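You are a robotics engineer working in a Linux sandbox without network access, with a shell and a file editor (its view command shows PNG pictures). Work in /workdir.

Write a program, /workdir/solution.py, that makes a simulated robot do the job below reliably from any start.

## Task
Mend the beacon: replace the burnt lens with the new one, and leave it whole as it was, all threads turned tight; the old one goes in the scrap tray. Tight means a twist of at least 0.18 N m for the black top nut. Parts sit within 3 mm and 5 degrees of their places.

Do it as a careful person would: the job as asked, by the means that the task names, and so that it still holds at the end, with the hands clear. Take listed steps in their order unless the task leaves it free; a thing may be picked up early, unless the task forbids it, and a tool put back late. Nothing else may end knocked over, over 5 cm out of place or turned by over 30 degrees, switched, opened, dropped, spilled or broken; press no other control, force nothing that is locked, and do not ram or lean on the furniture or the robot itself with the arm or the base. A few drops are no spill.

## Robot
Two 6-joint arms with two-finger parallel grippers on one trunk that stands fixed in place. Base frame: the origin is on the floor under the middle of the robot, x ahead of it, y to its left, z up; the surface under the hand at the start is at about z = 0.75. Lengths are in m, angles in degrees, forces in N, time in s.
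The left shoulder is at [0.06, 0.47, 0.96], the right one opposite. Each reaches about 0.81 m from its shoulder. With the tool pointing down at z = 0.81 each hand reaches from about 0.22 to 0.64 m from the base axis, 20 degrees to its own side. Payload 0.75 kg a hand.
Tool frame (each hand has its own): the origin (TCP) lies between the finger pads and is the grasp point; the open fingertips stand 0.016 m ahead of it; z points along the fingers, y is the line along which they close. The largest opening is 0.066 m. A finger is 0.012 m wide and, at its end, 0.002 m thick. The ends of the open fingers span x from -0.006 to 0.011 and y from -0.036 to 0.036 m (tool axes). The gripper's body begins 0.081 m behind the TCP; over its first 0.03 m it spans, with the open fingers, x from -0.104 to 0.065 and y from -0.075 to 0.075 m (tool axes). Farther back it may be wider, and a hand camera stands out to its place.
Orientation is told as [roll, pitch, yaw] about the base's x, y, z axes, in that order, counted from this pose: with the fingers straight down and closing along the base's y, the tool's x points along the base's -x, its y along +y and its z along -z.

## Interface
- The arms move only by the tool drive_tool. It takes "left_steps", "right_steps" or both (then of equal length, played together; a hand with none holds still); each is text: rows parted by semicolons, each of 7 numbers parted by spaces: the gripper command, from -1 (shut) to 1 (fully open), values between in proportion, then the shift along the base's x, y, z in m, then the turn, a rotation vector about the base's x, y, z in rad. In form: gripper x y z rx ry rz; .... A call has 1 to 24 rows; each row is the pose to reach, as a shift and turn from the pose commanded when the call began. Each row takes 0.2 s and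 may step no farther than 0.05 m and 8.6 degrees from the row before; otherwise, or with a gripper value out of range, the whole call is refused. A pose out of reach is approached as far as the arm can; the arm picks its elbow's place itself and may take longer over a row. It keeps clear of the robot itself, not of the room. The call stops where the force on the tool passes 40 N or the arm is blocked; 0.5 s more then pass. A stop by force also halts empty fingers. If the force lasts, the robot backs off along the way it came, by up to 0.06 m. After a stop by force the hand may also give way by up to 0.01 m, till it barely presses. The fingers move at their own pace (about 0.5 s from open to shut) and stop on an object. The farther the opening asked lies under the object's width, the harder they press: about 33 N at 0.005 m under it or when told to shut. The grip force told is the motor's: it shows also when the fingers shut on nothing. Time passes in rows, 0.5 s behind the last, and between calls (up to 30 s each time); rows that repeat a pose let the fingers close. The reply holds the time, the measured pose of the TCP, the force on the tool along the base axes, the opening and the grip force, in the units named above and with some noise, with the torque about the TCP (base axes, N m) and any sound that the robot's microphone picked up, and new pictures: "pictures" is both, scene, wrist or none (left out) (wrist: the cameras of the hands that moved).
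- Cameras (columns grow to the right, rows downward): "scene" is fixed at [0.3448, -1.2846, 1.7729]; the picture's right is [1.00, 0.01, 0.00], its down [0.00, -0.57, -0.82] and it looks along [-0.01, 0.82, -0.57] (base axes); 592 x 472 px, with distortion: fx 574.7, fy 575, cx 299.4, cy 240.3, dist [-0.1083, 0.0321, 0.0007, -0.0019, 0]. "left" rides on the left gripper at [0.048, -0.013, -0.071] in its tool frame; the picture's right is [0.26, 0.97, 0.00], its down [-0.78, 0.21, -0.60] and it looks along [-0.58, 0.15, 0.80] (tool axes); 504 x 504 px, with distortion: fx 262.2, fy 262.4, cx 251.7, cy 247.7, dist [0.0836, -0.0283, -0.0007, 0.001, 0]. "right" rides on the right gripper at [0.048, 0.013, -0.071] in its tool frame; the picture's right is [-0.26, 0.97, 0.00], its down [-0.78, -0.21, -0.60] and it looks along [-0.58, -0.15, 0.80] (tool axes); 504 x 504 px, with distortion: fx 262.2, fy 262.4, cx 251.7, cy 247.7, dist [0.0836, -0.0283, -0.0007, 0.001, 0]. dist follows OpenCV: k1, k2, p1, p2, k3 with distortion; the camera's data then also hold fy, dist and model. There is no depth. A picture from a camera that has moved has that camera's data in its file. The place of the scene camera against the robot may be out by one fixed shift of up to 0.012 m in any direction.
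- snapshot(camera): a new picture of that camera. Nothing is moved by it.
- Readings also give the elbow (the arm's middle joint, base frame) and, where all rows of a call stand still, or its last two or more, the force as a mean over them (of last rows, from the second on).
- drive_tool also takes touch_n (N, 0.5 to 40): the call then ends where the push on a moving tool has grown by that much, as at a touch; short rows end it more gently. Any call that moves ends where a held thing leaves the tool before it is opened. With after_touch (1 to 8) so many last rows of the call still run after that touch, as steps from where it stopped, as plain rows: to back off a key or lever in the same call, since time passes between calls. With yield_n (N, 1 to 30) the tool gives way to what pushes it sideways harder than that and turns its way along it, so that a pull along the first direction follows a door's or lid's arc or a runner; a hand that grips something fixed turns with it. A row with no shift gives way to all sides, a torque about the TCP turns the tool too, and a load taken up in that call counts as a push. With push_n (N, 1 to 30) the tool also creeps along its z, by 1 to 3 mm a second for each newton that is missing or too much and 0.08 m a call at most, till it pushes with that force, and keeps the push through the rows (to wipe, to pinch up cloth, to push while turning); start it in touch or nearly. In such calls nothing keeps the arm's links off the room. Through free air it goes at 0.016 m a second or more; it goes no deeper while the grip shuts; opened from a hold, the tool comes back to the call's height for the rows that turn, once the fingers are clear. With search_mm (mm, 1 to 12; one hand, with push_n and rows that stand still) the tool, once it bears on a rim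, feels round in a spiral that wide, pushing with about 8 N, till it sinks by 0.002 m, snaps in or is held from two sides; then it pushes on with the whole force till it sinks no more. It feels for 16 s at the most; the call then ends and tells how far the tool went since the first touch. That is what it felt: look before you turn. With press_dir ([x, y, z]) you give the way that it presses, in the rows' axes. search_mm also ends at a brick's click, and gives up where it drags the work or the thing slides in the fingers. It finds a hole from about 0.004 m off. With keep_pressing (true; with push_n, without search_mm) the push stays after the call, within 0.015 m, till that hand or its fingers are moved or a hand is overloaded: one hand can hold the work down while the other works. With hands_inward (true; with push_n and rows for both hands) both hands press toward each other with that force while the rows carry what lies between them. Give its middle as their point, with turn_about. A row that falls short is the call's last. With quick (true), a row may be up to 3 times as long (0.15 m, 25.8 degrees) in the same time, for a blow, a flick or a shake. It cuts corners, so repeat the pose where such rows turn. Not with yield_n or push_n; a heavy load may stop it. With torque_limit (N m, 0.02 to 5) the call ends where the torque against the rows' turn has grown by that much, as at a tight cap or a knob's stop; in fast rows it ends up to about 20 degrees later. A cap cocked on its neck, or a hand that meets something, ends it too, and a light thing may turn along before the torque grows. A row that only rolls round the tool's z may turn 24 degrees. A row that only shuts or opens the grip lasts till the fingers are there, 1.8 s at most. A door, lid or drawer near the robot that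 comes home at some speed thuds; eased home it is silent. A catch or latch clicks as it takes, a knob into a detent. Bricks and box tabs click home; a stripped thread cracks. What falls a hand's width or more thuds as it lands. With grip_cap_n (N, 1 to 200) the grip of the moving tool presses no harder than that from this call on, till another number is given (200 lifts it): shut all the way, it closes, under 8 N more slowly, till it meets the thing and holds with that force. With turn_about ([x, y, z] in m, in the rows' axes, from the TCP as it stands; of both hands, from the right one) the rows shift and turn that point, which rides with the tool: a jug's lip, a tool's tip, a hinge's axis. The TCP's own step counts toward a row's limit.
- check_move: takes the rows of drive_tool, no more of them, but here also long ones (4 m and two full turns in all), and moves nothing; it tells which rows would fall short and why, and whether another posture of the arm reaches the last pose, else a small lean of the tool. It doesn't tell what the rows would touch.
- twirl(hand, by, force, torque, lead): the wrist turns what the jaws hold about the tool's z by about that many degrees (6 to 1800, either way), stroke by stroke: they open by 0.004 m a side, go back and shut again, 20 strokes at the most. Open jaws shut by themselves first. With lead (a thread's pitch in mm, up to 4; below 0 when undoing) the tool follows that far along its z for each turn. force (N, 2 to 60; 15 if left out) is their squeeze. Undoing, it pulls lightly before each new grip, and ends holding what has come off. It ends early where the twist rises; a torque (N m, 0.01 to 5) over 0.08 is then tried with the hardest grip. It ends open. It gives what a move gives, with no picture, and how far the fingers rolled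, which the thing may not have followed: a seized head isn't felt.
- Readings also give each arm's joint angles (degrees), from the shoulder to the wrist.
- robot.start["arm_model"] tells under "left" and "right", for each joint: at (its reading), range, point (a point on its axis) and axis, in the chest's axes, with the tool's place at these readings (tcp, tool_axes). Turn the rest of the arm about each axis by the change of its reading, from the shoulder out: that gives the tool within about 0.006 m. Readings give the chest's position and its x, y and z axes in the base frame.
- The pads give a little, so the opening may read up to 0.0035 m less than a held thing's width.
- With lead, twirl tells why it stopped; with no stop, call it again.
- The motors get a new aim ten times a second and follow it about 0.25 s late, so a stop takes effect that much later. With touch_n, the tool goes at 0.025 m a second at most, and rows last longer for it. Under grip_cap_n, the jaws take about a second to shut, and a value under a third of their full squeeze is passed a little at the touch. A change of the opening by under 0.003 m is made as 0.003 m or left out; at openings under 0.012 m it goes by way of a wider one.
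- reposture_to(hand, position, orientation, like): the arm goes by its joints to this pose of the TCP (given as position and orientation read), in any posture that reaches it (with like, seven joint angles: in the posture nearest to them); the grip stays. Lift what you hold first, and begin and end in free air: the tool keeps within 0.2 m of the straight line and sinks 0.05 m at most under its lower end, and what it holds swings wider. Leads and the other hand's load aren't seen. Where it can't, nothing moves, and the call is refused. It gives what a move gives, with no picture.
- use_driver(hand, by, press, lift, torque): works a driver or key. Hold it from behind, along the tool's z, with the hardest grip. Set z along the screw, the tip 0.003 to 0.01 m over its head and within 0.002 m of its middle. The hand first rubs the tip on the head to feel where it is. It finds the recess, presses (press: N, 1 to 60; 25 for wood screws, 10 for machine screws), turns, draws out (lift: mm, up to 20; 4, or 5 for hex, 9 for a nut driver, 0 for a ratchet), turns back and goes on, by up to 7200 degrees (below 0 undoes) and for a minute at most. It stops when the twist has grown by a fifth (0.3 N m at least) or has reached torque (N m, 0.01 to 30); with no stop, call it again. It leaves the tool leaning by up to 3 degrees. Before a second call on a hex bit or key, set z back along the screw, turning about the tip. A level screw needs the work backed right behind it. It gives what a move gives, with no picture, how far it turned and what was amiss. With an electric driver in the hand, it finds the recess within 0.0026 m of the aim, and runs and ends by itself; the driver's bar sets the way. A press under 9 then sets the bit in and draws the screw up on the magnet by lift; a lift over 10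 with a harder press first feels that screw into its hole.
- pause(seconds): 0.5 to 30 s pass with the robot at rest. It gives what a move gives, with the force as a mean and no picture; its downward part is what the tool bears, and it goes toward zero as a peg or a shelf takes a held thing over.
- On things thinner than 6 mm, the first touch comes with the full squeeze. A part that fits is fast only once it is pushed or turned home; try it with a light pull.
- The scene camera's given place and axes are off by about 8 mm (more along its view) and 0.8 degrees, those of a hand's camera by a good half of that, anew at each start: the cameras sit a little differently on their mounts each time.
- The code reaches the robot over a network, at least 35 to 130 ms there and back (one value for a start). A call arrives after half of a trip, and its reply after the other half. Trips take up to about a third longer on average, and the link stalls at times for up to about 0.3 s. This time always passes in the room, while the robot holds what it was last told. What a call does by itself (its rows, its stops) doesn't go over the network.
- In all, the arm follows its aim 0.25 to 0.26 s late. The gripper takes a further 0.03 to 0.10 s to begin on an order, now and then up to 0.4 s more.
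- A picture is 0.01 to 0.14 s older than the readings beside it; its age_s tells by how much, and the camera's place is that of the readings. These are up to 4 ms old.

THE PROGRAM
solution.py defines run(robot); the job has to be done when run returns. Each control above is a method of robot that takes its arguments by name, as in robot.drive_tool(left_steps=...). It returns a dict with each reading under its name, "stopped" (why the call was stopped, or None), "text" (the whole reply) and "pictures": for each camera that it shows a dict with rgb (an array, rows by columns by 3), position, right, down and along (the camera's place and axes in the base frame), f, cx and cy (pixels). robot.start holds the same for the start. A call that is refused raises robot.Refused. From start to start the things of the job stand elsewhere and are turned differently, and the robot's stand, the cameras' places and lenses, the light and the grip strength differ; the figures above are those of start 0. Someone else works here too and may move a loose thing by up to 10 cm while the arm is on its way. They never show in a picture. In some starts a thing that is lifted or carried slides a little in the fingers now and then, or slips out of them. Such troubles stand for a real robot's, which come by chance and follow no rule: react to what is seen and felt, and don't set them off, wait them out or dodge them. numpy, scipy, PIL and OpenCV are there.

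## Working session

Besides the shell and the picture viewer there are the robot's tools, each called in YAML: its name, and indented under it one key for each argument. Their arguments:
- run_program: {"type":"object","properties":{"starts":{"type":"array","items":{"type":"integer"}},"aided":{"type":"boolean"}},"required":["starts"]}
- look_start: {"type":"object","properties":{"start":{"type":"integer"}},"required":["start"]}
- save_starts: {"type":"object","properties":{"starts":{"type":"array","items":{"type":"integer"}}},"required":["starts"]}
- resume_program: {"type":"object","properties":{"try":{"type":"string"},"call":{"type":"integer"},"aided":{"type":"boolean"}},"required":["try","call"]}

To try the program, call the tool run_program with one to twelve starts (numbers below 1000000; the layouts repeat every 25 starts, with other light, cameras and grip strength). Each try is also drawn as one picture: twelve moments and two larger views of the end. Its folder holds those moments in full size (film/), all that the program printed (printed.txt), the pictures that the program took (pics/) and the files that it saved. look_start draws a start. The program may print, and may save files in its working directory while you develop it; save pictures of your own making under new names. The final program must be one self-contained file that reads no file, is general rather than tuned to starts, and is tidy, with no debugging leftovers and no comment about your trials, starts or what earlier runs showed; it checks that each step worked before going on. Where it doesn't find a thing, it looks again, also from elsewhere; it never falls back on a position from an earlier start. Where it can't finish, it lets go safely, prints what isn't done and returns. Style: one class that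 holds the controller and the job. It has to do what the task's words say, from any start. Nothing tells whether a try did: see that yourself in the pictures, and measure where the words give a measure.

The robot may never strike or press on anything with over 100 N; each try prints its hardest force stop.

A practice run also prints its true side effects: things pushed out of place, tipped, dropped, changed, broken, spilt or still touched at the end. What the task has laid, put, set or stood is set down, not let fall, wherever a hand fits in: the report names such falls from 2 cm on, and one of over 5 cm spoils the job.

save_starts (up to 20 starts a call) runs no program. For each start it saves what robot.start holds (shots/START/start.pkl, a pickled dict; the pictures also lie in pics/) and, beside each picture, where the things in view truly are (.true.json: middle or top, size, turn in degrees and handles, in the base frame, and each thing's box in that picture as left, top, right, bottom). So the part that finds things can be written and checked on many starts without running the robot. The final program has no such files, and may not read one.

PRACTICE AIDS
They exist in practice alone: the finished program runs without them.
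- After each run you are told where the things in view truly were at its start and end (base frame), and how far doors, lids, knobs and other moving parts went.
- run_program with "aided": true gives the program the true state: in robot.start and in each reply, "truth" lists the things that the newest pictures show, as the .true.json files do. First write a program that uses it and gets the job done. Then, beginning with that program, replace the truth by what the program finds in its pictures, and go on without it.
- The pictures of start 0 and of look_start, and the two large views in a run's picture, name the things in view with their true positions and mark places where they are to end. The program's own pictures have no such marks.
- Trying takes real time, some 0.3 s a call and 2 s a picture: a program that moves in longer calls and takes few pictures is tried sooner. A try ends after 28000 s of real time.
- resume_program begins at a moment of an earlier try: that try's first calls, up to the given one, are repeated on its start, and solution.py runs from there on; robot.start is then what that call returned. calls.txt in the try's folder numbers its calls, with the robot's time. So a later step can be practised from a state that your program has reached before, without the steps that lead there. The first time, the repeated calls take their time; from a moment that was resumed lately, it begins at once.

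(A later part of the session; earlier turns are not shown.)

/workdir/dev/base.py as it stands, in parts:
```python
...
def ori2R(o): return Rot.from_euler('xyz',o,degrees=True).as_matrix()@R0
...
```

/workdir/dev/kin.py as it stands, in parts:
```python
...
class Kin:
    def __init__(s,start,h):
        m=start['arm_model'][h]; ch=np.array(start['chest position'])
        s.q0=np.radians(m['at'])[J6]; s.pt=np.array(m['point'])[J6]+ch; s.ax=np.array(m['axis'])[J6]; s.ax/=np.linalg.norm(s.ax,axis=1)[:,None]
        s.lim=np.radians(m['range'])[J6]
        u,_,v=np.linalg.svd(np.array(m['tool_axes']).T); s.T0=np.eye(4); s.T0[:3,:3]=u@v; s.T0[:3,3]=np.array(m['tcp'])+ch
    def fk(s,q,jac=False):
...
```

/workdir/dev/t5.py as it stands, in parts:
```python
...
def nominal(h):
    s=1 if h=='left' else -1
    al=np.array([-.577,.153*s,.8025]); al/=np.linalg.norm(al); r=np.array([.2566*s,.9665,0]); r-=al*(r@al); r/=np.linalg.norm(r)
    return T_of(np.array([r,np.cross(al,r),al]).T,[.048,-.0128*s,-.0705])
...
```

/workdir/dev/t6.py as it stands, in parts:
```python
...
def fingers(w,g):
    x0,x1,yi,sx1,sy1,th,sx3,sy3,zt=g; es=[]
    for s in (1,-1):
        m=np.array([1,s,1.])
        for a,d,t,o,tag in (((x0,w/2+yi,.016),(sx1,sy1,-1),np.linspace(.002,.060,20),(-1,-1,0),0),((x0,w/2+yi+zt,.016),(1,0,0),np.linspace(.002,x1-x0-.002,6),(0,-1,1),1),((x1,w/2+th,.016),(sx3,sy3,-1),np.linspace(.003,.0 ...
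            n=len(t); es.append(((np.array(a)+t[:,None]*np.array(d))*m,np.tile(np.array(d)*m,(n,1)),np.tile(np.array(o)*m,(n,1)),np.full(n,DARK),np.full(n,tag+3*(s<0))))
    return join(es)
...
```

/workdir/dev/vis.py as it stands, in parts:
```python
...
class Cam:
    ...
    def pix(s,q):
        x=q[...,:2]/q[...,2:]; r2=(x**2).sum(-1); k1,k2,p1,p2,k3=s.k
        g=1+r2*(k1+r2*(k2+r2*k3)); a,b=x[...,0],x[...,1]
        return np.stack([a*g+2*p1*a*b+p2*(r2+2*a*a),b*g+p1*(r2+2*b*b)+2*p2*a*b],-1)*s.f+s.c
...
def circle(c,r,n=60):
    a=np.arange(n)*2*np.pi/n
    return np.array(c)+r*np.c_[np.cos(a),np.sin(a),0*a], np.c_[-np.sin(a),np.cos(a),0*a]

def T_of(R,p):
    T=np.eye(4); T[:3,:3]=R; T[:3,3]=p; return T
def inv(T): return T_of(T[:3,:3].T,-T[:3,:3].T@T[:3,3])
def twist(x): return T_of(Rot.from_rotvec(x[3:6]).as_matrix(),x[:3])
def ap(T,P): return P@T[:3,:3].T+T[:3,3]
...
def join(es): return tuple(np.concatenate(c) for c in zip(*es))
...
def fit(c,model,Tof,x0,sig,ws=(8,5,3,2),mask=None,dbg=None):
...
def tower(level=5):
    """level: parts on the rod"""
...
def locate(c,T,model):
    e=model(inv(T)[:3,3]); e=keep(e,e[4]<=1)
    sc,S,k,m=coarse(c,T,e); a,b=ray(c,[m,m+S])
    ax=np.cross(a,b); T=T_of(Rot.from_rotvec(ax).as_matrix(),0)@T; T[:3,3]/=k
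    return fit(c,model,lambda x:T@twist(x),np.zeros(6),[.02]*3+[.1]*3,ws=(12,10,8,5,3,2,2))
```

View /workdir/v/m.png

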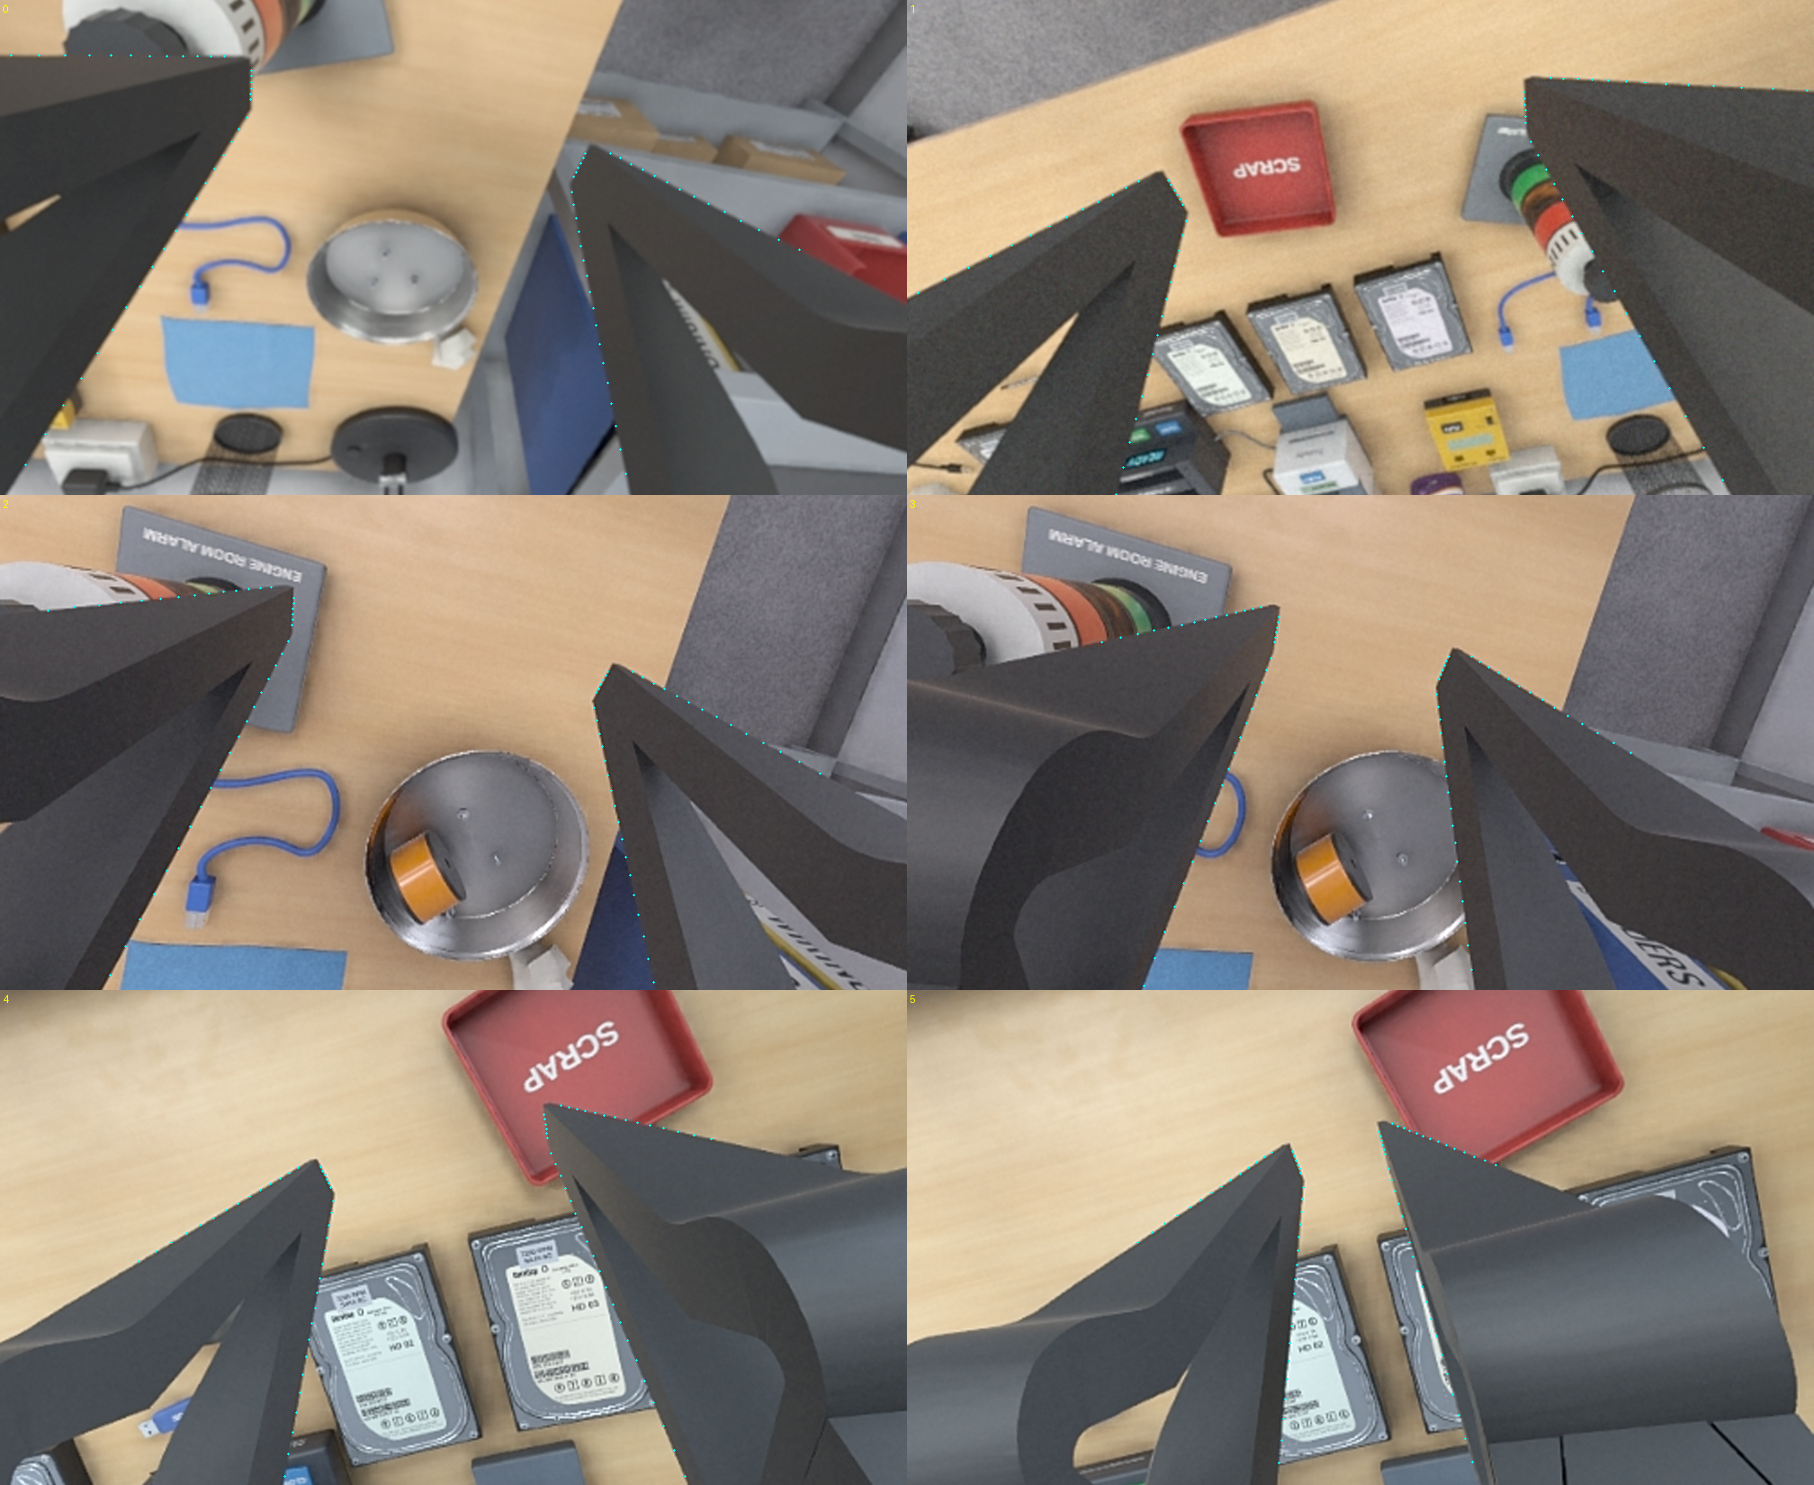

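```bash
cd /workdir; cat > dev/t7.py <<'E'
import sys,glob; sys.path.insert(0,'dev')
from vis import *; from base import *; from kin import *; import pickle; from mont import mont
from t5 import nominal
from t6 import fingers
from scipy.optimize import least_squares
np.set_printoptions(suppress=True,precision=2,linewidth=200,floatmode='fixed',sign=' ')
M=pickle.load(open('dev/M.pkl','rb')); g=np.load('dev/g.npy')
def mount(h,x): return T_of(Rot.from_rotvec(x[3:]).as_matrix()@nominal(h)[:3,:3],nominal(h)[:3,3]+x[:3])
def fmask(c,Tm,w):
    m=np.zeros(c.rgb.shape[:2],np.uint8)
    for s in (1,-1):
        P=np.array([(-.002,0,.016),(.0085,0,.016),(.0085,.002,.016),(-.024,.006,-.045),(.020,.006,-.04),(.020,.03,-.035),(-.024,.03,-.045),(.0,.06,-.04)])+[0,w/2,0]
        cv2.fillConvexPoly(m,cv2.convexHull(c.pix(ap(inv(Tm),P*[1,s,1])).clip(-999,1500).astype(np.int32)),1)
    return cv2.dilate(m,np.ones((7,7),np.uint8))>0
if __name__=='__main__':
 out={}
 for s in (2,6,8,18):
    L=pickle.load(open(f'runs/004_start{s}/log.pkl','rb')); st=L[0][2]
    b={t['name']:t for t in st['truth']}['beacon base']; Tb=T_of(Rot.from_euler('z',b['yaw'],degrees=True).as_matrix(),[*b['centre'][:2],.75])
    S=[]; E=np.eye(4)
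    for n,k,o in L:
        if 'left_position' in o: last=o
        if n=='snapshot' and len(S)<19:
            h=k['camera']; c=Cam(o['pictures'][h]); Tm=mount(h,M[s,h]); Th=T_of(ori2R(last[h+'_orientation']),last[h+'_position'])
            Th2=T_of(c.R,c.C)@inv(nominal(h))
            Tp=T_of(E[:3,:3]@Th[:3,:3],Th[:3,3]+E[:3,3])
            f=locate(c,inv(Tp@Tm)@Tb,tower())
            f=fit(c,tower(),lambda x,T=f['T']:T@twist(x),np.zeros(6),[.02]*3+[.1]*3,ws=(5,3,2,2),mask=fmask(c,Tm,.066))
            Tt=Tb@inv(f['T'])@inv(Tm)
            if f['good']>.8: E=T_of(Tt[:3,:3]@Th[:3,:3].T,Tt[:3,3]-Th[:3,3])
            S.append((Th,Tt,np.radians(last[h+'_joint angles'])[J6],f['good'],c,f))
            if s in(6,18): print(s,'good %.2f'%f['good'],'ori',last[h+'_orientation'],'d',(Tt[:3,3]-Th[:3,3])*1e3,'rot',Rot.from_matrix(Tt[:3,:3]@Th[:3,:3].T).as_rotvec(degrees=True))
    K=Kin(st,h); S=[x for x in S if x[3]>.8]; Q=[K.ik(x[0],x[2]) for x in S]
    def res(p):
        r=[]
        for q,x in zip(Q,S):
            T=twist(np.r_[p[6:9],0,0,0])@K.fk(q+p[:6])@twist(np.r_[p[9:11],0,p[11:13],0]); r.append(np.r_[(T[:3,3]-x[1][:3,3])*1e3,Rot.from_matrix(T[:3,:3]@x[1][:3,:3].T).as_rotvec(degrees=True)*2])
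        return np.r_[np.ravel(r),p[6:9]*100]
    r=least_squares(res,np.zeros(13)); print(s,h,'dq',np.degrees(r.x[:6]),'base',r.x[6:9]*1e3,'tool xy',r.x[9:11]*1e3,np.degrees(r.x[11:]),'rms',r.fun[:-3].reshape(-1,6).std(0)/[1,1,1,2,2,2])
E
python3 dev/t7.py
```

```text
2 left dq [ 1.31  0.50  0.25 -3.78 -1.81 -0.80] base [-3.91 -1.92  2.56] tool xy [ 0.08 -0.05] [ 0.04  0.00] rms [ 0.20  0.23  0.23  0.05  0.07  0.13]
6 good 0.89 ori [-0.6, -0.2, 0.3] d [-3.42 -0.56  0.29] rot [ 1.92  2.89 -5.40]
6 good 0.95 ori [0.7, -0.9, -0.1] d [-3.42 -1.37 -0.09] rot [ 1.93  2.77 -6.20]
6 good 0.91 ori [0.1, -0.2, -44.3] d [-3.37 -1.32 -0.09] rot [ 1.81  2.59 -6.87]
6 good 0.83 ori [0.1, -0.5, -90.2] d [-3.53 -0.91 -0.23] rot [ 1.69  2.46 -6.47]
6 good 0.96 ori [-0.8, 1.2, -1.0] d [-3.21 -1.15  0.54] rot [ 1.79  2.70 -6.31]
6 good 0.93 ori [0.5, 1.1, 45.0] d [-3.24 -0.82  1.11] rot [ 1.81  2.79 -6.49]
6 good 0.89 ori [1.3, 0.0, 90.1] d [-3.62 -0.87  0.23] rot [ 1.71  2.82 -6.48]
6 good 0.92 ori [0.7, -1.1, 134.8] d [-3.24 -0.81 -0.10] rot [ 1.54  2.91 -6.47]
6 good 0.89 ori [0.0, -1.1, 179.8] d [-3.19 -0.92 -0.42] rot [ 1.38  2.69 -6.46]
6 good 0.90 ori [-0.8, 2.0, 91.0] d [-3.84 -1.07 -0.75] rot [ 1.81  2.79 -6.01]
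6 good 0.89 ori [-1.1, 0.2, 44.7] d [-3.56 -1.16  0.57] rot [ 1.87  2.85 -6.15]
6 good 0.92 ori [-0.8, -1.0, 0.0] d [-3.57 -1.20 -0.26] rot [ 1.96  2.78 -6.11]
6 good 0.88 ori [0.1, -0.2, 0.0] d [-3.02 -1.99  0.67] rot [ 2.08  3.00 -5.75]
6 good 0.88 ori [0.0, 0.1, -0.2] d [-3.58 -0.01  1.07] rot [ 1.99  2.54 -6.55]
6 good 0.95 ori [0.1, 0.0, 0.1] d [ 2.14  0.32  1.16] rot [ 0.78  4.63 -6.14]
6 good 0.87 ori [0.8, -19.1, 45.1] d [-3.65 -3.88  0.79] rot [ 2.58  4.24 -6.54]
6 good 0.38 ori [-0.1, -34.8, 44.8] d [-4.53 -7.97  8.00] rot [ 2.58  5.85 -3.20]
6 good 0.95 ori [14.8, -0.5, 44.5] d [-1.52 -0.12  3.45] rot [ 1.35  3.38 -6.61]
6 good 0.86 ori [-14.4, 0.5, 45.8] d [-4.91 -2.44 -2.33] rot [ 2.62  2.31 -5.83]
6 right dq [-0.93  0.28  0.29  3.37 -0.96  4.74] base [-0.59 -5.07  3.73] tool xy [-0.18  0.24] [-0.13  0.05] rms [ 1.45  0.52  0.53  0.21  0.40  0.20]
8 right dq [ 1.13 -0.94  2.35 -3.33 -2.10  0.29] base [ 0.87  5.97  3.37] tool xy [-0.06  0.40] [ 0.01  0.14] rms [ 2.34  1.51  0.67  0.49  0.68  0.33]
18 good 0.95 ori [0.4, 0.2, -0.1] d [ 1.32  3.54  1.68] rot [ 1.02  0.67 -0.13]
18 good 0.95 ori [-0.5, -0.6, 0.0] d [ 1.13  3.06  1.83] rot [ 1.04  0.65 -0.30]
18 good 0.97 ori [0.2, -0.4, 44.9] d [ 1.34  2.91  1.64] rot [ 1.05  0.59 -0.33]
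18 good 0.92 ori [0.2, -1.0, 89.9] d [ 1.45  2.84  1.81] rot [ 1.17  0.61 -0.26]
18 good 0.97 ori [0.1, 1.9, 0.6] d [ 1.49  3.06  1.35] rot [ 1.04  0.63 -0.14]
18 good 0.93 ori [-0.7, 0.7, -45.2] d [ 1.33  3.17  1.73] rot [ 1.09  0.67  0.09]
18 good 0.91 ori [-1.9, 0.0, -90.0] d [ 1.78  3.37  1.98] rot [ 0.99  0.70 -0.29]
18 good 0.91 ori [-0.6, -1.4, -134.6] d [ 1.59  3.52  1.47] rot [ 1.05  0.77 -0.02]
18 good 0.83 ori [0.6, -1.7, 179.9] d [ 1.56  3.08  1.44] rot [ 1.20  0.72 -0.12]
18 good 0.91 ori [0.7, 2.4, -90.7] d [ 1.42  3.46  2.35] rot [ 1.05  0.71 -0.26]
18 good 0.95 ori [1.1, 0.2, -45.1] d [ 1.25  3.24  1.83] rot [ 1.05  0.64 -0.21]
18 good 0.96 ori [1.1, -0.1, -0.3] d [ 1.32  3.02  1.47] rot [ 1.04  0.62 -0.44]
18 good 0.80 ori [0.2, 0.1, 1.0] d [ 2.39  2.64  1.68] rot [ 1.08  0.84 -0.68]
18 good 0.93 ori [-0.3, -0.2, -0.3] d [ 0.85  3.46  1.73] rot [ 1.07  0.59 -0.22]
18 good 0.93 ori [0.5, 0.4, -0.3] d [ 2.00  3.17  2.35] rot [ 1.08  0.71 -0.32]
18 good 0.86 ori [-1.7, -19.3, -44.6] d [ 1.65  3.37  0.61] rot [ 1.01  0.96 -0.18]
18 good 0.51 ori [0.0, -35.9, -45.2] d [ 9.10 -2.60 -4.06] rot [ 3.98  6.55 -0.76]
18 good 0.94 ori [14.9, 0.0, -45.0] d [ 1.55  3.36  2.54] rot [ 0.89  0.41  0.18]
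18 good 0.95 ori [-14.5, 1.2, -44.6] d [ 1.01  3.09  1.04] rot [ 1.13  0.71 -0.52]
18 left dq [ 0.54  0.26 -0.44 -0.21  1.44  0.34] base [ 6.61  3.18  1.60] tool xy [ 0.21 -0.05] [ 0.05 -0.02] rms [ 0.21  0.16  0.31  0.07  0.07  0.17]
```

```bash
cd /workdir
cat > dev/core.py <<'E'
import itertools
from types import SimpleNamespace

import cv2
import numpy as np
from scipy.spatial.transform import Rotation

HANDS = ("left", "right")
TABLE = 0.75
UP = np.array([0.0, 0.0, 1.0])
TOOL_DOWN = np.diag([-1.0, 1.0, -1.0])
JOINTS = [0, 1, 3, 4, 5, 6]
DEAD_BAND = np.radians([0.33, 0.66, 0.56, 0.6, 0.4, 0.5])

PLATE_HALF, PLATE_LOW, PLATE_TOP, FLANGE_R = 0.055, 0.002, 0.012, 0.030
LENS_R, ROD_R, ROD_TOP = 0.025, 0.003, 0.166
NUT_R, NECK_R, NECK_H = 0.0137, 0.008, 0.011
HEIGHT = {"green": 0.032, "burnt": 0.032, "new": 0.032, "red": 0.032, "sounder": 0.024, "nut": 0.022}
SOCKET_TOP = 0.036
FINGER_TIP = np.array([0.0033, 0.0, 0.016])
DARK, BRIGHT, COOL, ANY = range(4)


# ---- rigid motions

def pose(rotation=np.eye(3), position=(0, 0, 0)):
    out = np.eye(4)
    out[:3, :3], out[:3, 3] = rotation, position
    return out


def turn(vector):
    return Rotation.from_rotvec(vector).as_matrix()


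def rotvec(rotation):
    return Rotation.from_matrix(rotation).as_rotvec()


def inverse(T):
    return pose(T[:3, :3].T, -T[:3, :3].T @ T[:3, 3])


def apply(T, points):
    return points @ T[:3, :3].T + T[:3, 3]


def nudge(x):
    return pose(turn(x[3:6]), x[:3])


def gap(goal, T):
    """Shift and turn, along the outer frame's axes, that lead from T to goal."""
    return np.r_[goal[:3, 3] - T[:3, 3], rotvec(goal[:3, :3] @ T[:3, :3].T)]


def shifted(T, shift):
    return pose(T[:3, :3], T[:3, 3] + shift)


def unit(v):
    return v / (np.linalg.norm(v, axis=-1, keepdims=True) + 1e-12)


def jacobian(function, x, h=1e-5):
    y = function(x)
    return y, np.stack([(function(x + step) - y) / h for step in h * np.eye(len(x))], 1)


# ---- arm kinematics

def forward(arm, q):
    """Tool pose and its Jacobian at joint angles q."""
    R, p, axes, points = np.eye(3), np.zeros(3), [], []
    for axis, point, joint in zip(arm.axes, arm.points, turn(arm.axes * (q - arm.q0)[:, None])):
        axes.append(R @ axis)
        points.append(R @ point + p)
        p, R = p + R @ (point - joint @ point), R @ joint
    T = pose(R, p) @ arm.T0
    return T, np.vstack([np.cross(axes, T[:3, 3] - np.array(points)).T, np.transpose(axes)])


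def backward(arm, goal, q):
    """Joint angles near q that bring the tool to goal."""
    for _ in range(40):
        T, J = forward(arm, q)
        miss = gap(goal, T)
        if abs(miss).max() < 1e-5:
            break
        step = np.linalg.solve(J.T @ J + 1e-5 * np.eye(6), J.T @ miss)
        q = q + step * min(1, 0.3 / abs(step).max())
    return q


# ---- cameras

def make_view(picture):
    u, _, vt = np.linalg.svd(np.array([picture[k] for k in ("right", "down", "along")], float).T)
    return SimpleNamespace(
        T=pose(u @ vt, picture["position"]), f=np.array([picture["f"], picture["fy"]]),
        centre=np.array([picture["cx"], picture["cy"]]), dist=np.array(picture["dist"], float),
        image=cv2.GaussianBlur(np.asarray(picture["rgb"], np.float32), (0, 0), 0.7),
        blind=np.zeros(np.shape(picture["rgb"])[:2], bool))


def to_pixels(view, points):
    """Pixels of points given in the camera's frame."""
    a, b = np.moveaxis((points[..., :2] / np.maximum(points[..., 2:], 1e-3)).clip(-1.8, 1.8), -1, 0)
    k1, k2, p1, p2, k3 = view.dist
    r2 = np.minimum(a * a + b * b, 2.2)
    g = 1 + r2 * (k1 + r2 * (k2 + r2 * k3))
    return np.stack([a * g + 2 * p1 * a * b + p2 * (r2 + 2 * a * a),
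                     b * g + 2 * p2 * a * b + p1 * (r2 + 2 * b * b)], -1) * view.f + view.centre


def to_rays(view, pixels):
    flat = (np.array(pixels, float).reshape(-1, 1, 2) - view.centre) / view.f
    x = cv2.undistortPoints(flat, np.eye(3), view.dist).reshape(-1, 2)
    return unit(np.c_[x, np.ones(len(x))])


def colours(view, pixels):
    flat = pixels.reshape(len(pixels), -1, 2).astype(np.float32)
    out = cv2.remap(view.image, flat[..., 0], flat[..., 1], cv2.INTER_LINEAR, borderMode=cv2.BORDER_REPLICATE)
    return out.reshape(*pixels.shape[:-1], 3)


def in_sight(view, pixels):
    h, w = view.blind.shape
    x, y = pixels[..., 0], pixels[..., 1]
    return (x > 4) & (y > 4) & (x < w - 5) & (y < h - 5) & \
        ~view.blind[y.clip(0, h - 1).astype(int), x.clip(0, w - 1).astype(int)]


def cover(view, points, margin=3):
    """Marks the hull of these points (camera frame) as hiding what lies behind."""
    mask = np.zeros(view.blind.shape, np.uint8)
    cv2.fillConvexPoly(mask, cv2.convexHull(to_pixels(view, points).round().astype(np.int32)), 1)
    return cv2.dilate(mask, np.ones((2 * margin + 1,) * 2, np.uint8)) > 0


# ---- outlines: rows of point (3), tangent (3), outward direction (3), kind of contrast, group

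def edge(points, tangent, outward, kind, group=0):
    out = np.empty((len(points), 11))
    out[:, :3], out[:, 3:6], out[:, 6:9], out[:, 9], out[:, 10] = points, tangent, outward, kind, group
    return out


def ring(n):
    a = np.arange(n) * 2 * np.pi / n
    return np.c_[np.cos(a), np.sin(a), 0 * a]


def rim(r, z, eye, side, kind, group=0, n=48):
    out = ring(n)
    points = r * out + z * UP
    facing = (unit((eye - points)[:, :2]) * out[:, :2]).sum(1)
    chosen = {"near": facing > 0.15, "far": facing < -0.1, "all": facing < 2}[side]
    return edge(points, np.cross(UP, out), out, kind, group)[chosen]


def flanks(r, low, high, eye, kind, group=0, n=6):
    reach = np.hypot(*eye[:2])
    a = np.repeat(np.arctan2(eye[1], eye[0]) + np.array([-1, 1]) * np.arccos(r / max(reach, r)), n)
    out = np.c_[np.cos(a), np.sin(a), 0 * a]
    rows = edge(r * out + np.tile(np.linspace(low, high, n), 2)[:, None] * UP, UP, out, kind, group)
    return rows if reach > 1.1 * r else rows[:0]


def square(half, low, high, eye, kind, group=0, n=16):
    sides = []
    for out in ring(4):
        along = np.cross(UP, out)
        points = half * (out + np.linspace(-0.86, 0.86, n)[:, None] * along)
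        sides.append(edge(points + (low if eye @ out > half else high) * UP, along, out, kind, group))
    return np.vstack(sides)


def unhidden(edges, eye, cylinders):
    """The edge points that none of the cylinders (radius, low, high; all about z) hides."""
    p = edges[:, :3]
    d = eye - p
    dz = np.where(abs(d[:, 2]) < 1e-9, 1e-9, d[:, 2])
    nearest = -(p[:, :2] * d[:, :2]).sum(1) / ((d[:, :2] ** 2).sum(1) + 1e-12)
    free = np.ones(len(p), bool)
    for r, low, high in cylinders:
        a, b = (low + 3e-4 - p[:, 2]) / dz, (high - 3e-4 - p[:, 2]) / dz
        first, last = np.maximum(np.minimum(a, b), 0), np.minimum(np.maximum(a, b), 1)
        passes = np.linalg.norm(p[:, :2] + np.clip(nearest, first, last)[:, None] * d[:, :2], axis=1)
        own = (np.hypot(p[:, 0], p[:, 1]) < r + 1e-4) & (p[:, 2] > low - 1e-3) & (p[:, 2] < high + 1e-3)
        free &= (last <= first) | (passes > np.where(own, r - 2e-4, r + 1.5e-3))
    return edges[free]


def finger_outline(width):
    """The straight edges that both fingers show to their hand's camera, in the tool frame."""
    lines = (((-0.00155, 0.0, 0.016), (-0.364, 0.101, -1), np.linspace(0.002, 0.060, 20), (-1, -1, 0)),
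             ((-0.00155, 0.0, 0.016), (1, 0, 0), np.linspace(0.002, 0.0077, 6), (0, -1, 1)),
             ((0.00816, 0.00203, 0.016), (0.203, 0.430, -1), np.linspace(0.003, 0.036, 14), (1, 1, 1)))
    return np.vstack([edge((start + steps[:, None] * along + [0, width / 2, 0]) * side, along * side, out * side, DARK)
                      for side in np.array([[1, 1, 1], [1, -1, 1]]) for start, along, steps, out in lines])


def finger_hulls(width):
    corners = np.array([(-0.002, 0, 0.016), (0.0085, 0, 0.016), (0.0085, 0.002, 0.016), (-0.026, 0.007, -0.052),
                        (0.021, 0.006, -0.045), (0.021, 0.03, -0.042), (-0.026, 0.03, -0.052)]) + [0, width / 2, 0]
    return corners, corners * [1, -1, 1]


def seat_height(stack):
    return SOCKET_TOP + sum(HEIGHT[name] for name in stack)


def beacon_outline(stack):
    """The beacon with these parts on its rod."""
    top = seat_height([name for name in stack if name != "nut"])

    def outline(eye):
        edges = [square(PLATE_HALF, PLATE_LOW, PLATE_TOP, eye, COOL, 0), rim(FLANGE_R, PLATE_TOP, eye, "all", DARK, 1),
                 flanks(LENS_R, SOCKET_TOP + 0.004, top - 0.004, eye, ANY, 2, n=10)]
        solids = [(LENS_R, PLATE_TOP, top)]
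        if "sounder" in stack:
            edges += [rim(LENS_R, top, eye, "far", BRIGHT, 3),
                      rim(LENS_R, top - HEIGHT["sounder"], eye, "near", BRIGHT, 4)]
        else:
            edges.append(rim(LENS_R, top, eye, "all", DARK, 3))
        if "nut" in stack:
            edges += [rim(NUT_R, top + HEIGHT["nut"], eye, "far", DARK, 5), rim(NUT_R, top + NECK_H, eye, "near", DARK, 6)]
            solids += [(NUT_R + 3e-4, top + NECK_H, top + HEIGHT["nut"]), (NECK_R, top, top + NECK_H)]
        else:
            solids.append((ROD_R, top, ROD_TOP))
        return unhidden(np.vstack(edges), eye, solids)
    return outline


# ---- fitting outlines to a picture

def project(view, T, edges):
    """Pixels and outward normals of edges; T leads from their frame to the camera's."""
    at, ahead, outside = (to_pixels(view, apply(T, edges[:, :3] + 1e-4 * d)) for d in (0, edges[:, 3:6], edges[:, 6:9]))
    normals = unit((ahead - at)[:, ::-1] * [1, -1])
    return at, normals * np.sign(((outside - at) * normals).sum(1))[:, None]


def contrast(inside, outside, kind):
    a, b = inside.mean(-1), outside.mean(-1)
    level = (a + b) / 2 + 25
    warmer = (outside[..., 0] - outside[..., 2]) / (b + 25) - (inside[..., 0] - inside[..., 2]) / (a + 25)
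    change = np.sqrt(((outside - inside) ** 2).mean(-1))
    return np.choose(kind.astype(int), [(b - a) / level, (a - b) / level, warmer, change / level])


def find_edges(view, at, normals, kind, reach):
    """How far along each normal the matching edge lies, and how clear it is."""
    s = np.arange(-reach - 2, reach + 2.01, 0.5)
    line = at[:, None] + s[:, None] * normals[:, None]
    across = (normals[:, ::-1] * [1, -1])[:, None]
    profile = sum(colours(view, line + k * across) for k in (-1, 0, 1)) / 3
    g, s = contrast(profile[:, :-4], profile[:, 4:], kind[:, None]), s[2:-2]
    peaks = np.zeros_like(g)
    peaks[:, 1:-1] = np.where((g[:, 1:-1] >= g[:, :-2]) & (g[:, 1:-1] > g[:, 2:]), g[:, 1:-1], 0)
    best = np.argmax(np.minimum(peaks, 0.25 + 0.1 * peaks) * np.exp(-0.5 * (s / reach) ** 2), 1)
    rows = np.arange(len(at))
    near = profile[rows[:, None], (best[:, None] + np.arange(-3, 8)).clip(0, profile.shape[1] - 1)]
    step = near[:, -1] - near[:, 0]
    share = (((near - near[:, :1]) * step[:, None]).sum(-1) / ((step ** 2).sum(-1)[:, None] + 1e-6)).clip(0, 1)
    return s[best] + 2.75 - 0.5 * share.sum(1), peaks[rows, best]


def fit(view, outline, T, spread, reaches=(8, 5, 3, 2, 2)):
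    """Moves the pose T (thing to camera), within spread, till the outline lies on the picture's edges."""
    x, prior = np.zeros(6), np.diag(np.asarray(spread, float) ** -2)
    for reach in reaches:
        now = T @ nudge(x)
        edges = outline(inverse(now)[:3, 3])
        at, normals = project(view, now, edges)
        seen = in_sight(view, at)
        if seen.sum() < 12:
            return SimpleNamespace(T=T, score=0.0, count=0, share=0.0)
        edges, at, normals = edges[seen], at[seen], normals[seen]
        offset, clear = find_edges(view, at, normals, edges[:, 9], reach)
        found, trust = at + offset[:, None] * normals, np.clip(clear / 0.12, 0, 1) * (clear > 0.03)
        miss, J = jacobian(lambda x: ((to_pixels(view, apply(T @ nudge(x), edges[:, :3])) - found) * normals).sum(1), x)
        step = np.zeros(6)
        for i in range(6):
            weight = 4 * trust / (1 + ((miss + J @ step) / max(0.6, reach * 0.6 ** (i + 1))) ** 2) ** 2
            information = J.T @ (J * weight[:, None])
            step = -np.linalg.solve(information + prior, J.T @ (weight * miss) + prior @ x)
        x = x + step
    miss = miss + J @ step
    good = (abs(miss) < 1.2) & (trust > 0.3)
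    return SimpleNamespace(T=T @ nudge(x), score=good.mean(), count=good.sum(), share=seen.mean(),
                           covariance=np.linalg.inv(information + prior), edges=edges, good=good, miss=miss)


def best_shift(view, T, edges, shifts):
    """Of the shifts (camera frame), the one that lays the edges best on the picture, and its merit."""
    at, normals = project(view, T, edges)
    at = to_pixels(view, apply(T, edges[:, :3])[:, None] + shifts)
    normals = 2.0 * normals[:, None]
    merit = contrast(colours(view, at - normals), colours(view, at + normals), edges[:, 9:10]).clip(-0.1, 0.3)
    merit = np.where(in_sight(view, at), merit, 0.05).mean(0)
    return shifts[merit.argmax()], merit.max()


def grid(*axes):
    return np.stack(np.meshgrid(*axes, indexing="ij"), -1).reshape(-1, len(axes))


def swing_onto(view, T, edges, span, depths=(1.0,)):
    """Turns the pose about the camera, by up to span pixels, to where its edges match best."""
    middle = apply(T, edges[:, :3].mean(0))
    steps = np.arange(-span, span + 1, 2.0) * middle[2] / view.f[0]
    flat = np.c_[grid(steps, steps), np.zeros(len(steps) ** 2)]
    shift, merit = best_shift(view, T, edges, np.vstack([(middle + flat) * k - middle for k in depths]))
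    swing = pose(turn(np.cross(unit(middle), unit(middle + shift))))
    return swing @ shifted(T, unit(middle) * (np.linalg.norm(middle + shift) - np.linalg.norm(middle))), merit


def tool_rotation(heading, lean=0.0):
    """Fingers down, the camera looking toward heading; lean swings the fingertips that way."""
    return turn(heading * UP) @ turn([0, -lean, 0]) @ TOOL_DOWN


class BeaconRepair:
    def __init__(self, robot):
        self.robot = robot
        self.arms = {hand: self.make_arm(hand) for hand in HANDS}
        self.read(robot.start)
        # Per arm six joint offsets and a shift of its foot, then the beacon's x, y and turn.
        self.state = np.zeros(21)
        spread = np.r_[np.radians([1.2, 1.0, 1.2, 3.0, 2.5, 3.0]), 0.004, 0.004, 0.004]
        self.covariance = np.diag(np.r_[spread, spread, 0.05, 0.05, 0.5] ** 2)
        self.beacon_foot = TABLE
        self.stack = ["green", "burnt", "red", "sounder", "nut"]

    def make_arm(self, hand):
        start = self.robot.start
        model, chest = start["arm_model"][hand], np.array(start["chest position"])
        u, _, vt = np.linalg.svd(np.array(model["tool_axes"]).T)
        T0 = pose(u @ vt, chest + model["tcp"])
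        first = 9 * HANDS.index(hand)
        return SimpleNamespace(
            hand=hand, q0=np.radians(model["at"])[JOINTS], limits=np.radians(model["range"])[JOINTS],
            points=np.array(model["point"])[JOINTS] + chest, axes=unit(np.array(model["axis"])[JOINTS]), T0=T0,
            mount=inverse(T0) @ make_view(start["pictures"][hand]).T, errors=slice(first, first + 9),
            slack=np.zeros(6), grip=1.0, held=None)

    # ---- readings and the calibrated arm

    def read(self, reply):
        for hand, arm in self.arms.items():
            rotation = Rotation.from_euler("xyz", reply[f"{hand}_orientation"], degrees=True).as_matrix()
            q = np.radians(reply[f"{hand}_joint angles"])[JOINTS]
            T, J = forward(arm, q)
            weight = np.r_[[1e4] * 3, [2e3] * 3]
            miss = weight * gap(pose(rotation @ TOOL_DOWN, reply[f"{hand}_position"]), T)
            J = weight[:, None] * J
            arm.q = q + np.linalg.solve(J.T @ J + 500.0 ** 2 * np.eye(6), J.T @ miss)
            arm.width, arm.force = reply[f"{hand}_width"], np.array(reply[f"{hand}_contact_force"])
        return reply

    def tool(self, arm, q=None, state=None):
        """Where the tool truly is at joint readings q."""
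        errors = (self.state if state is None else state)[arm.errors]
        return shifted(forward(arm, (arm.q if q is None else q) + errors[:6])[0], errors[6:])

    def joints_for(self, arm, goal, q=None):
        errors = self.state[arm.errors]
        return backward(arm, shifted(goal, -errors[6:]), (arm.q if q is None else q) + errors[:6]) - errors[:6]

    def beacon(self, state=None):
        x, y, yaw = (self.state if state is None else state)[18:]
        return pose(turn(yaw * UP), [x, y, self.beacon_foot])

    # ---- moving

    def drive(self, arm, track, grip=None, **options):
        """Sends the joints along track, each led by its dead band so that friction doesn't hold it back."""
        if grip is not None:
            arm.grip = grip
        for first in range(0, len(track), 24):
            before, slack, last, rows = arm.q, arm.slack, arm.q, []
            origin = forward(arm, before + slack)[0]
            for q in track[first:first + 24]:
                way = np.where(abs(q - last) > 2e-4, np.sign(q - last), 0)
                slack = np.where(way != 0, way * np.maximum(0.85 * DEAD_BAND, way * slack), slack)
                last = np.where(way != 0, q, last)
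                rows.append(np.r_[arm.grip, gap(forward(arm, last + slack)[0], origin)])
            text = ";".join(" ".join(f"{v:.5f}" for v in row) for row in rows)
            reply = self.read(self.robot.drive_tool(**{f"{arm.hand}_steps": text}, **options))
            moved, lag = arm.q - before, last + slack - arm.q
            slid = (abs(moved) > np.radians(0.1)) & (moved * slack > 0)
            arm.slack = np.where(slid, np.sign(moved) * DEAD_BAND, lag.clip(-0.75 * DEAD_BAND, 0.75 * DEAD_BAND))
            if reply["stopped"]:
                break
        return reply

    def line(self, arm, goal, pace=0.025):
        """Joint track that takes the tool straight to goal, easing in and out."""
        start, end = self.tool(arm), self.joints_for(arm, goal)
        n = int(1.5 * max(np.linalg.norm(gap(goal, start)[:3]) / pace, np.linalg.norm(end - arm.q) / 0.09)) + 1
        track = []
        for t in np.linspace(0, 1, n + 1)[1:]:
            t = t * t * (3 - 2 * t)
            q = arm.q + t * (end - arm.q)
            position = start[:3, 3] + t * (goal[:3, 3] - start[:3, 3])
            track.append(self.joints_for(arm, pose(self.tool(arm, q)[:3, :3], position), q))
        return track

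    def move(self, arm, goal, pace=0.025, **options):
        return self.drive(arm, self.line(arm, goal, pace), **options)

    def settle(self, arm, goal, point=FINGER_TIP, within=0.0005, tries=8):
        """Trims the pose till point (tool frame) is within reach of its place, moving as few joints as will do."""
        weight = np.r_[1, 1, 0.4, 0.03, 0.03, 0.015]
        at = pose(position=point)
        for _ in range(tries):
            miss, J = jacobian(lambda q: weight * gap(goal @ at, self.tool(arm, q) @ at), arm.q)
            if np.linalg.norm(miss) < within:
                return True
            plans = []
            for chosen in itertools.product((False, True), repeat=6):
                if any(chosen):
                    step = np.zeros(6)
                    step[list(chosen)] = -np.linalg.lstsq(J[:, chosen], miss, rcond=None)[0]
                    scatter = np.where(step * arm.slack > 0, 0.12, 0.2) * DEAD_BAND * chosen + 0.1 * abs(step)
                    plans.append((((miss + J @ step) ** 2).sum() + ((J * scatter) ** 2).sum(), step))
            self.drive(arm, [arm.q + min(plans, key=lambda plan: plan[0])[1]])
        return np.linalg.norm(weight * gap(goal @ at, self.tool(arm) @ at)) < within

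    def set_grip(self, arm, grip, **options):
        return self.drive(arm, [arm.q] * 3, grip=grip, **options)

    # ---- looking

    def calibrate_camera(self, arm, view):
        """Finds how the camera sits on its mount from the outline of the fingers."""
        edges, T = finger_outline(arm.width), inverse(arm.mount)
        across, deep = np.arange(-0.012, 0.0121, 0.001), np.arange(-0.021, 0.0211, 0.0015)
        shift, _ = best_shift(view, T, edges[edges[:, 2] > -0.01], grid(across, across, deep) @ T[:3, :3].T)
        result = fit(view, lambda eye: edges, shifted(T, shift), [0.004] * 3 + [0.005] * 3)
        if result.score > 0.7:
            arm.mount = inverse(result.T)
        return result

    def hand_view(self, arm, picture):
        view = make_view(picture)
        view.arm, view.q, view.T = arm, arm.q, self.tool(arm) @ arm.mount
        for hull in finger_hulls(arm.width):
            view.blind |= cover(view, apply(inverse(arm.mount), hull))
        return view

    def look(self, arm):
        return self.hand_view(arm, self.robot.snapshot(camera=arm.hand)["pictures"][arm.hand])

    def see_beacon(self, view, span=0, yaws=(0,)):
        outline = beacon_outline(self.stack)
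        guesses = [(inverse(view.T) @ self.beacon() @ pose(turn(yaw * UP)), 0) for yaw in yaws]
        if span:
            guesses = [swing_onto(view, T, outline(inverse(T)[:3, 3]), span, (0.94, 1, 1.06)) for T, _ in guesses]
        T = max(guesses, key=lambda guess: guess[1])[0]
        return fit(view, outline, T, [0.02] * 3 + [0.1] * 3, (10, 8, 5, 3, 2, 2))

    def learn(self, view, seen):
        """Refines the arm's errors and the beacon's place from a fit of the beacon."""
        def miss(state):
            expected = inverse(self.tool(view.arm, view.q, state) @ view.arm.mount) @ self.beacon(state)
            return gap(inverse(seen.T) @ expected, np.eye(4))
        noise = 4 * seen.covariance + np.diag([3e-4] * 3 + [1e-3] * 3) ** 2
        state = self.state
        for _ in range(3):
            y, H = jacobian(miss, state)
            gain = self.covariance @ H.T @ np.linalg.inv(H @ self.covariance @ H.T + noise)
            state = self.state - gain @ (y + H @ (self.state - state))
        self.state, self.covariance = state, self.covariance - gain @ H @ self.covariance
        view.T = self.tool(view.arm, view.q) @ view.arm.mount
        return miss(state)
E
cat > dev/dbg.py <<'E'


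# ======== development harness
import pickle, os, sys, traceback
np.set_printoptions(suppress=True, precision=2, linewidth=220, floatmode='fixed', sign=' ')
LOG = open('dev.txt', 'w')
def log(*a): print(*a, file=LOG, flush=True)
class Rec:
    def __init__(s, robot): s.r = robot; s.start = robot.start; s.Refused = robot.Refused; s.log = [('start', {}, robot.start)]; s.n = 0; s.truth = {}
    def __getattr__(s, name):
        if name.startswith('__'): raise AttributeError(name)
        def f(**k):
            s.n += 1
            o = getattr(s.r, name)(**k); s.log.append((name, k, o))
            for t in o.get('truth', []): s.truth[t['name']] = t
            extra = [l for l in o['text'].split('\n') if not l.startswith(('left', 'right', 'chest', 't:', 'taken', 'truth'))]
            if extra or name not in ('drive_tool', 'snapshot'): log(f'   #{s.n} {name}', {a: b for a, b in k.items() if 'steps' not in a}, extra)
            return o
        return f
def overlay(view, fits, name, k=2):
    im = cv2.resize((255 * (view.image.clip(0, 255) / 255.) ** .75).astype(np.uint8), None, fx=k, fy=k, interpolation=cv2.INTER_CUBIC)
    for f in fits:
        if f is None or not hasattr(f, 'edges'): continue
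        for a, g in zip(to_pixels(view, apply(f.T, f.edges[:, :3])), f.good):
            cv2.circle(im, tuple(np.round((a + .5) * k - .5).astype(int)), 1, (0, 255, 255) if g else (255, 0, 255), -1)
    os.makedirs('ov', exist_ok=True); cv2.imwrite(f'ov/{name}.jpg', im[..., ::-1])
def mm(x): return np.asarray(x) * ([1e3] * 3 + [57.3] * 3)[:len(x)]
E
cat > dev/e5.py <<'E'
def run(robot):
    r=Rec(robot); j=BeaconRepair(r)
    def tr(names=('nut','base','sounder')): log('   T',[(t['name'][-6:],t['centre'],t['yaw'],t['tilt']) for t in r.truth.values() if any(n in t['name'] for n in names)])
    try:
        for h,a in j.arms.items():
            f=j.calibrate_camera(a,make_view(robot.start['pictures'][h])); log(h,f.score,a.mount[:3,3]*1e3)
        b={t['name']:t for t in robot.start['truth']}['beacon base']; j.state[18:]=[*b['centre'][:2],np.radians(b['yaw'])]
        a=j.arms['left']; o=j.arms['right']
        j.move(o,pose(tool_rotation(0),[.33,-.27,1.05]))
        def see(span=0):
            v=j.look(a); f=j.see_beacon(v,span); overlay(v,[f],r.n)
            log(r.n,'score %.2f'%f.score,mm(j.learn(v,f)) if f.score>.6 else '',np.degrees(j.state[:6]),j.state[6:9]*1e3,mm(j.state[18:]))
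        def at(z,hd=0,lean=0,d=(0,0)): return pose(tool_rotation(hd,lean),j.beacon()[:3,3]+[*d,z])
        def go(T,**k):
            n=r.n; j.move(a,T); e=mm(gap(T,j.tool(a))); ok=j.settle(a,T,**k); log('  go',e,'->',mm(gap(T,j.tool(a))),ok,r.n-n)
        go(at(.28),within=.003); see(40)
        go(at(.24,-.9,d=(.03,.03))); see(10)
        go(at(.21,.5,.2)); see(10)
        go(at(.21)); see()
        go(at(.178)); see(); tr()
        for i in range(8):
            o=j.read(r.twirl(hand='left',by=-360,force=20,lead=-1.0)); log(mm(gap(j.tool(a),at(.178))),a.width,a.force,o['left_torque'],o['left_finger_force'])
            j.look(a); tr()
            if o['left_finger_force']>3: break
        r.snapshot(camera='scene')
    except Exception: log(traceback.format_exc())
    finally:
        pickle.dump(r.log,open('log.pkl','wb')); j.robot=None; pickle.dump(j.__dict__,open('job.pkl','wb')); log('calls',r.n)
E
cat dev/core.py dev/dbg.py dev/e5.py > solution.py
```

```text
(no output)
```

run_program:
  starts: [9]
  aided: true

```text
start 9: the program ran to its end; ended at 326 s after 58 calls; force stops 0; side effects: none; picture: runs/006_start9/film.png
truly, at the start (base frame, m): beacon base middle [0.289, 0.106, 0.833], turned -80.0 degrees; green lens middle [0.289, 0.106, 0.802], turned -80.0 degrees; new lens middle [0.33, 0.205, 0.766], turned -85.0 degrees; red lens middle [0.289, 0.106, 0.866], turned -80.0 degrees; white sounder middle [0.289, 0.106, 0.894], turned -80.0 degrees; black top nut middle [0.289, 0.106, 0.917], turned -80.0 degrees; burnt lens middle [0.289, 0.106, 0.834], turned -80.0 degrees; col scrap top [0.355, -0.117, 0.754], turned -83.0 degrees; scrap tray middle [0.355, -0.117, 0.764], turned -83.0 degrees; hard drive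 middle [0.542, -0.035, 0.76], turned -89.0 degrees; hard drive middle [0.543, -0.166, 0.76], turned -91.0 degrees; case screw middle [0.522, 0.323, 0.768], turned 10.0 degrees; steel parts dish middle [0.54, 0.335, 0.771], turned -90.0 degrees
truly, at the end (base frame, m): beacon base middle [0.288, 0.106, 0.833], turned -79.0 degrees; green lens middle [0.288, 0.106, 0.802], turned -79.0 degrees; new lens middle [0.33, 0.205, 0.766], turned -85.0 degrees; red lens middle [0.288, 0.106, 0.866], turned -79.0 degrees; white sounder middle [0.288, 0.106, 0.894], turned -79.0 degrees; black top nut middle [0.289, 0.106, 0.923], turned -86.0 degrees; burnt lens middle [0.288, 0.106, 0.834], turned -79.0 degrees; col scrap top [0.355, -0.117, 0.754], turned -83.0 degrees; scrap tray middle [0.355, -0.117, 0.764], turned -83.0 degrees; patch lead middle [0.553, 0.159, 0.753]; hard drive middle [0.542, -0.035, 0.76], turned -89.0 degrees; hard drive middle [0.542, -0.295, 0.76], turned -89.0 degrees; case screw middle [0.522, 0.323, 0.768], turned 10.0 degrees; cross screwdriver middle [0.485, -0.455, 0.765], turned -86.0 degrees; hard drive middle [0.543, -0.166, 0.76], turned -91.0 degrees; right patch plug middle [0.618, 0.06, 0.757], turned -90.0 degrees
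truly, parts that move: dock clone button slides from 0 (shut) to 2 (open) mm: -0 at the start, -0 to -0 on the way, -0 at the end; dock test button slides from 0 (shut) to 2 (open) mm: -0 at the start, -0 to -0 on the way, -0 at the end
```

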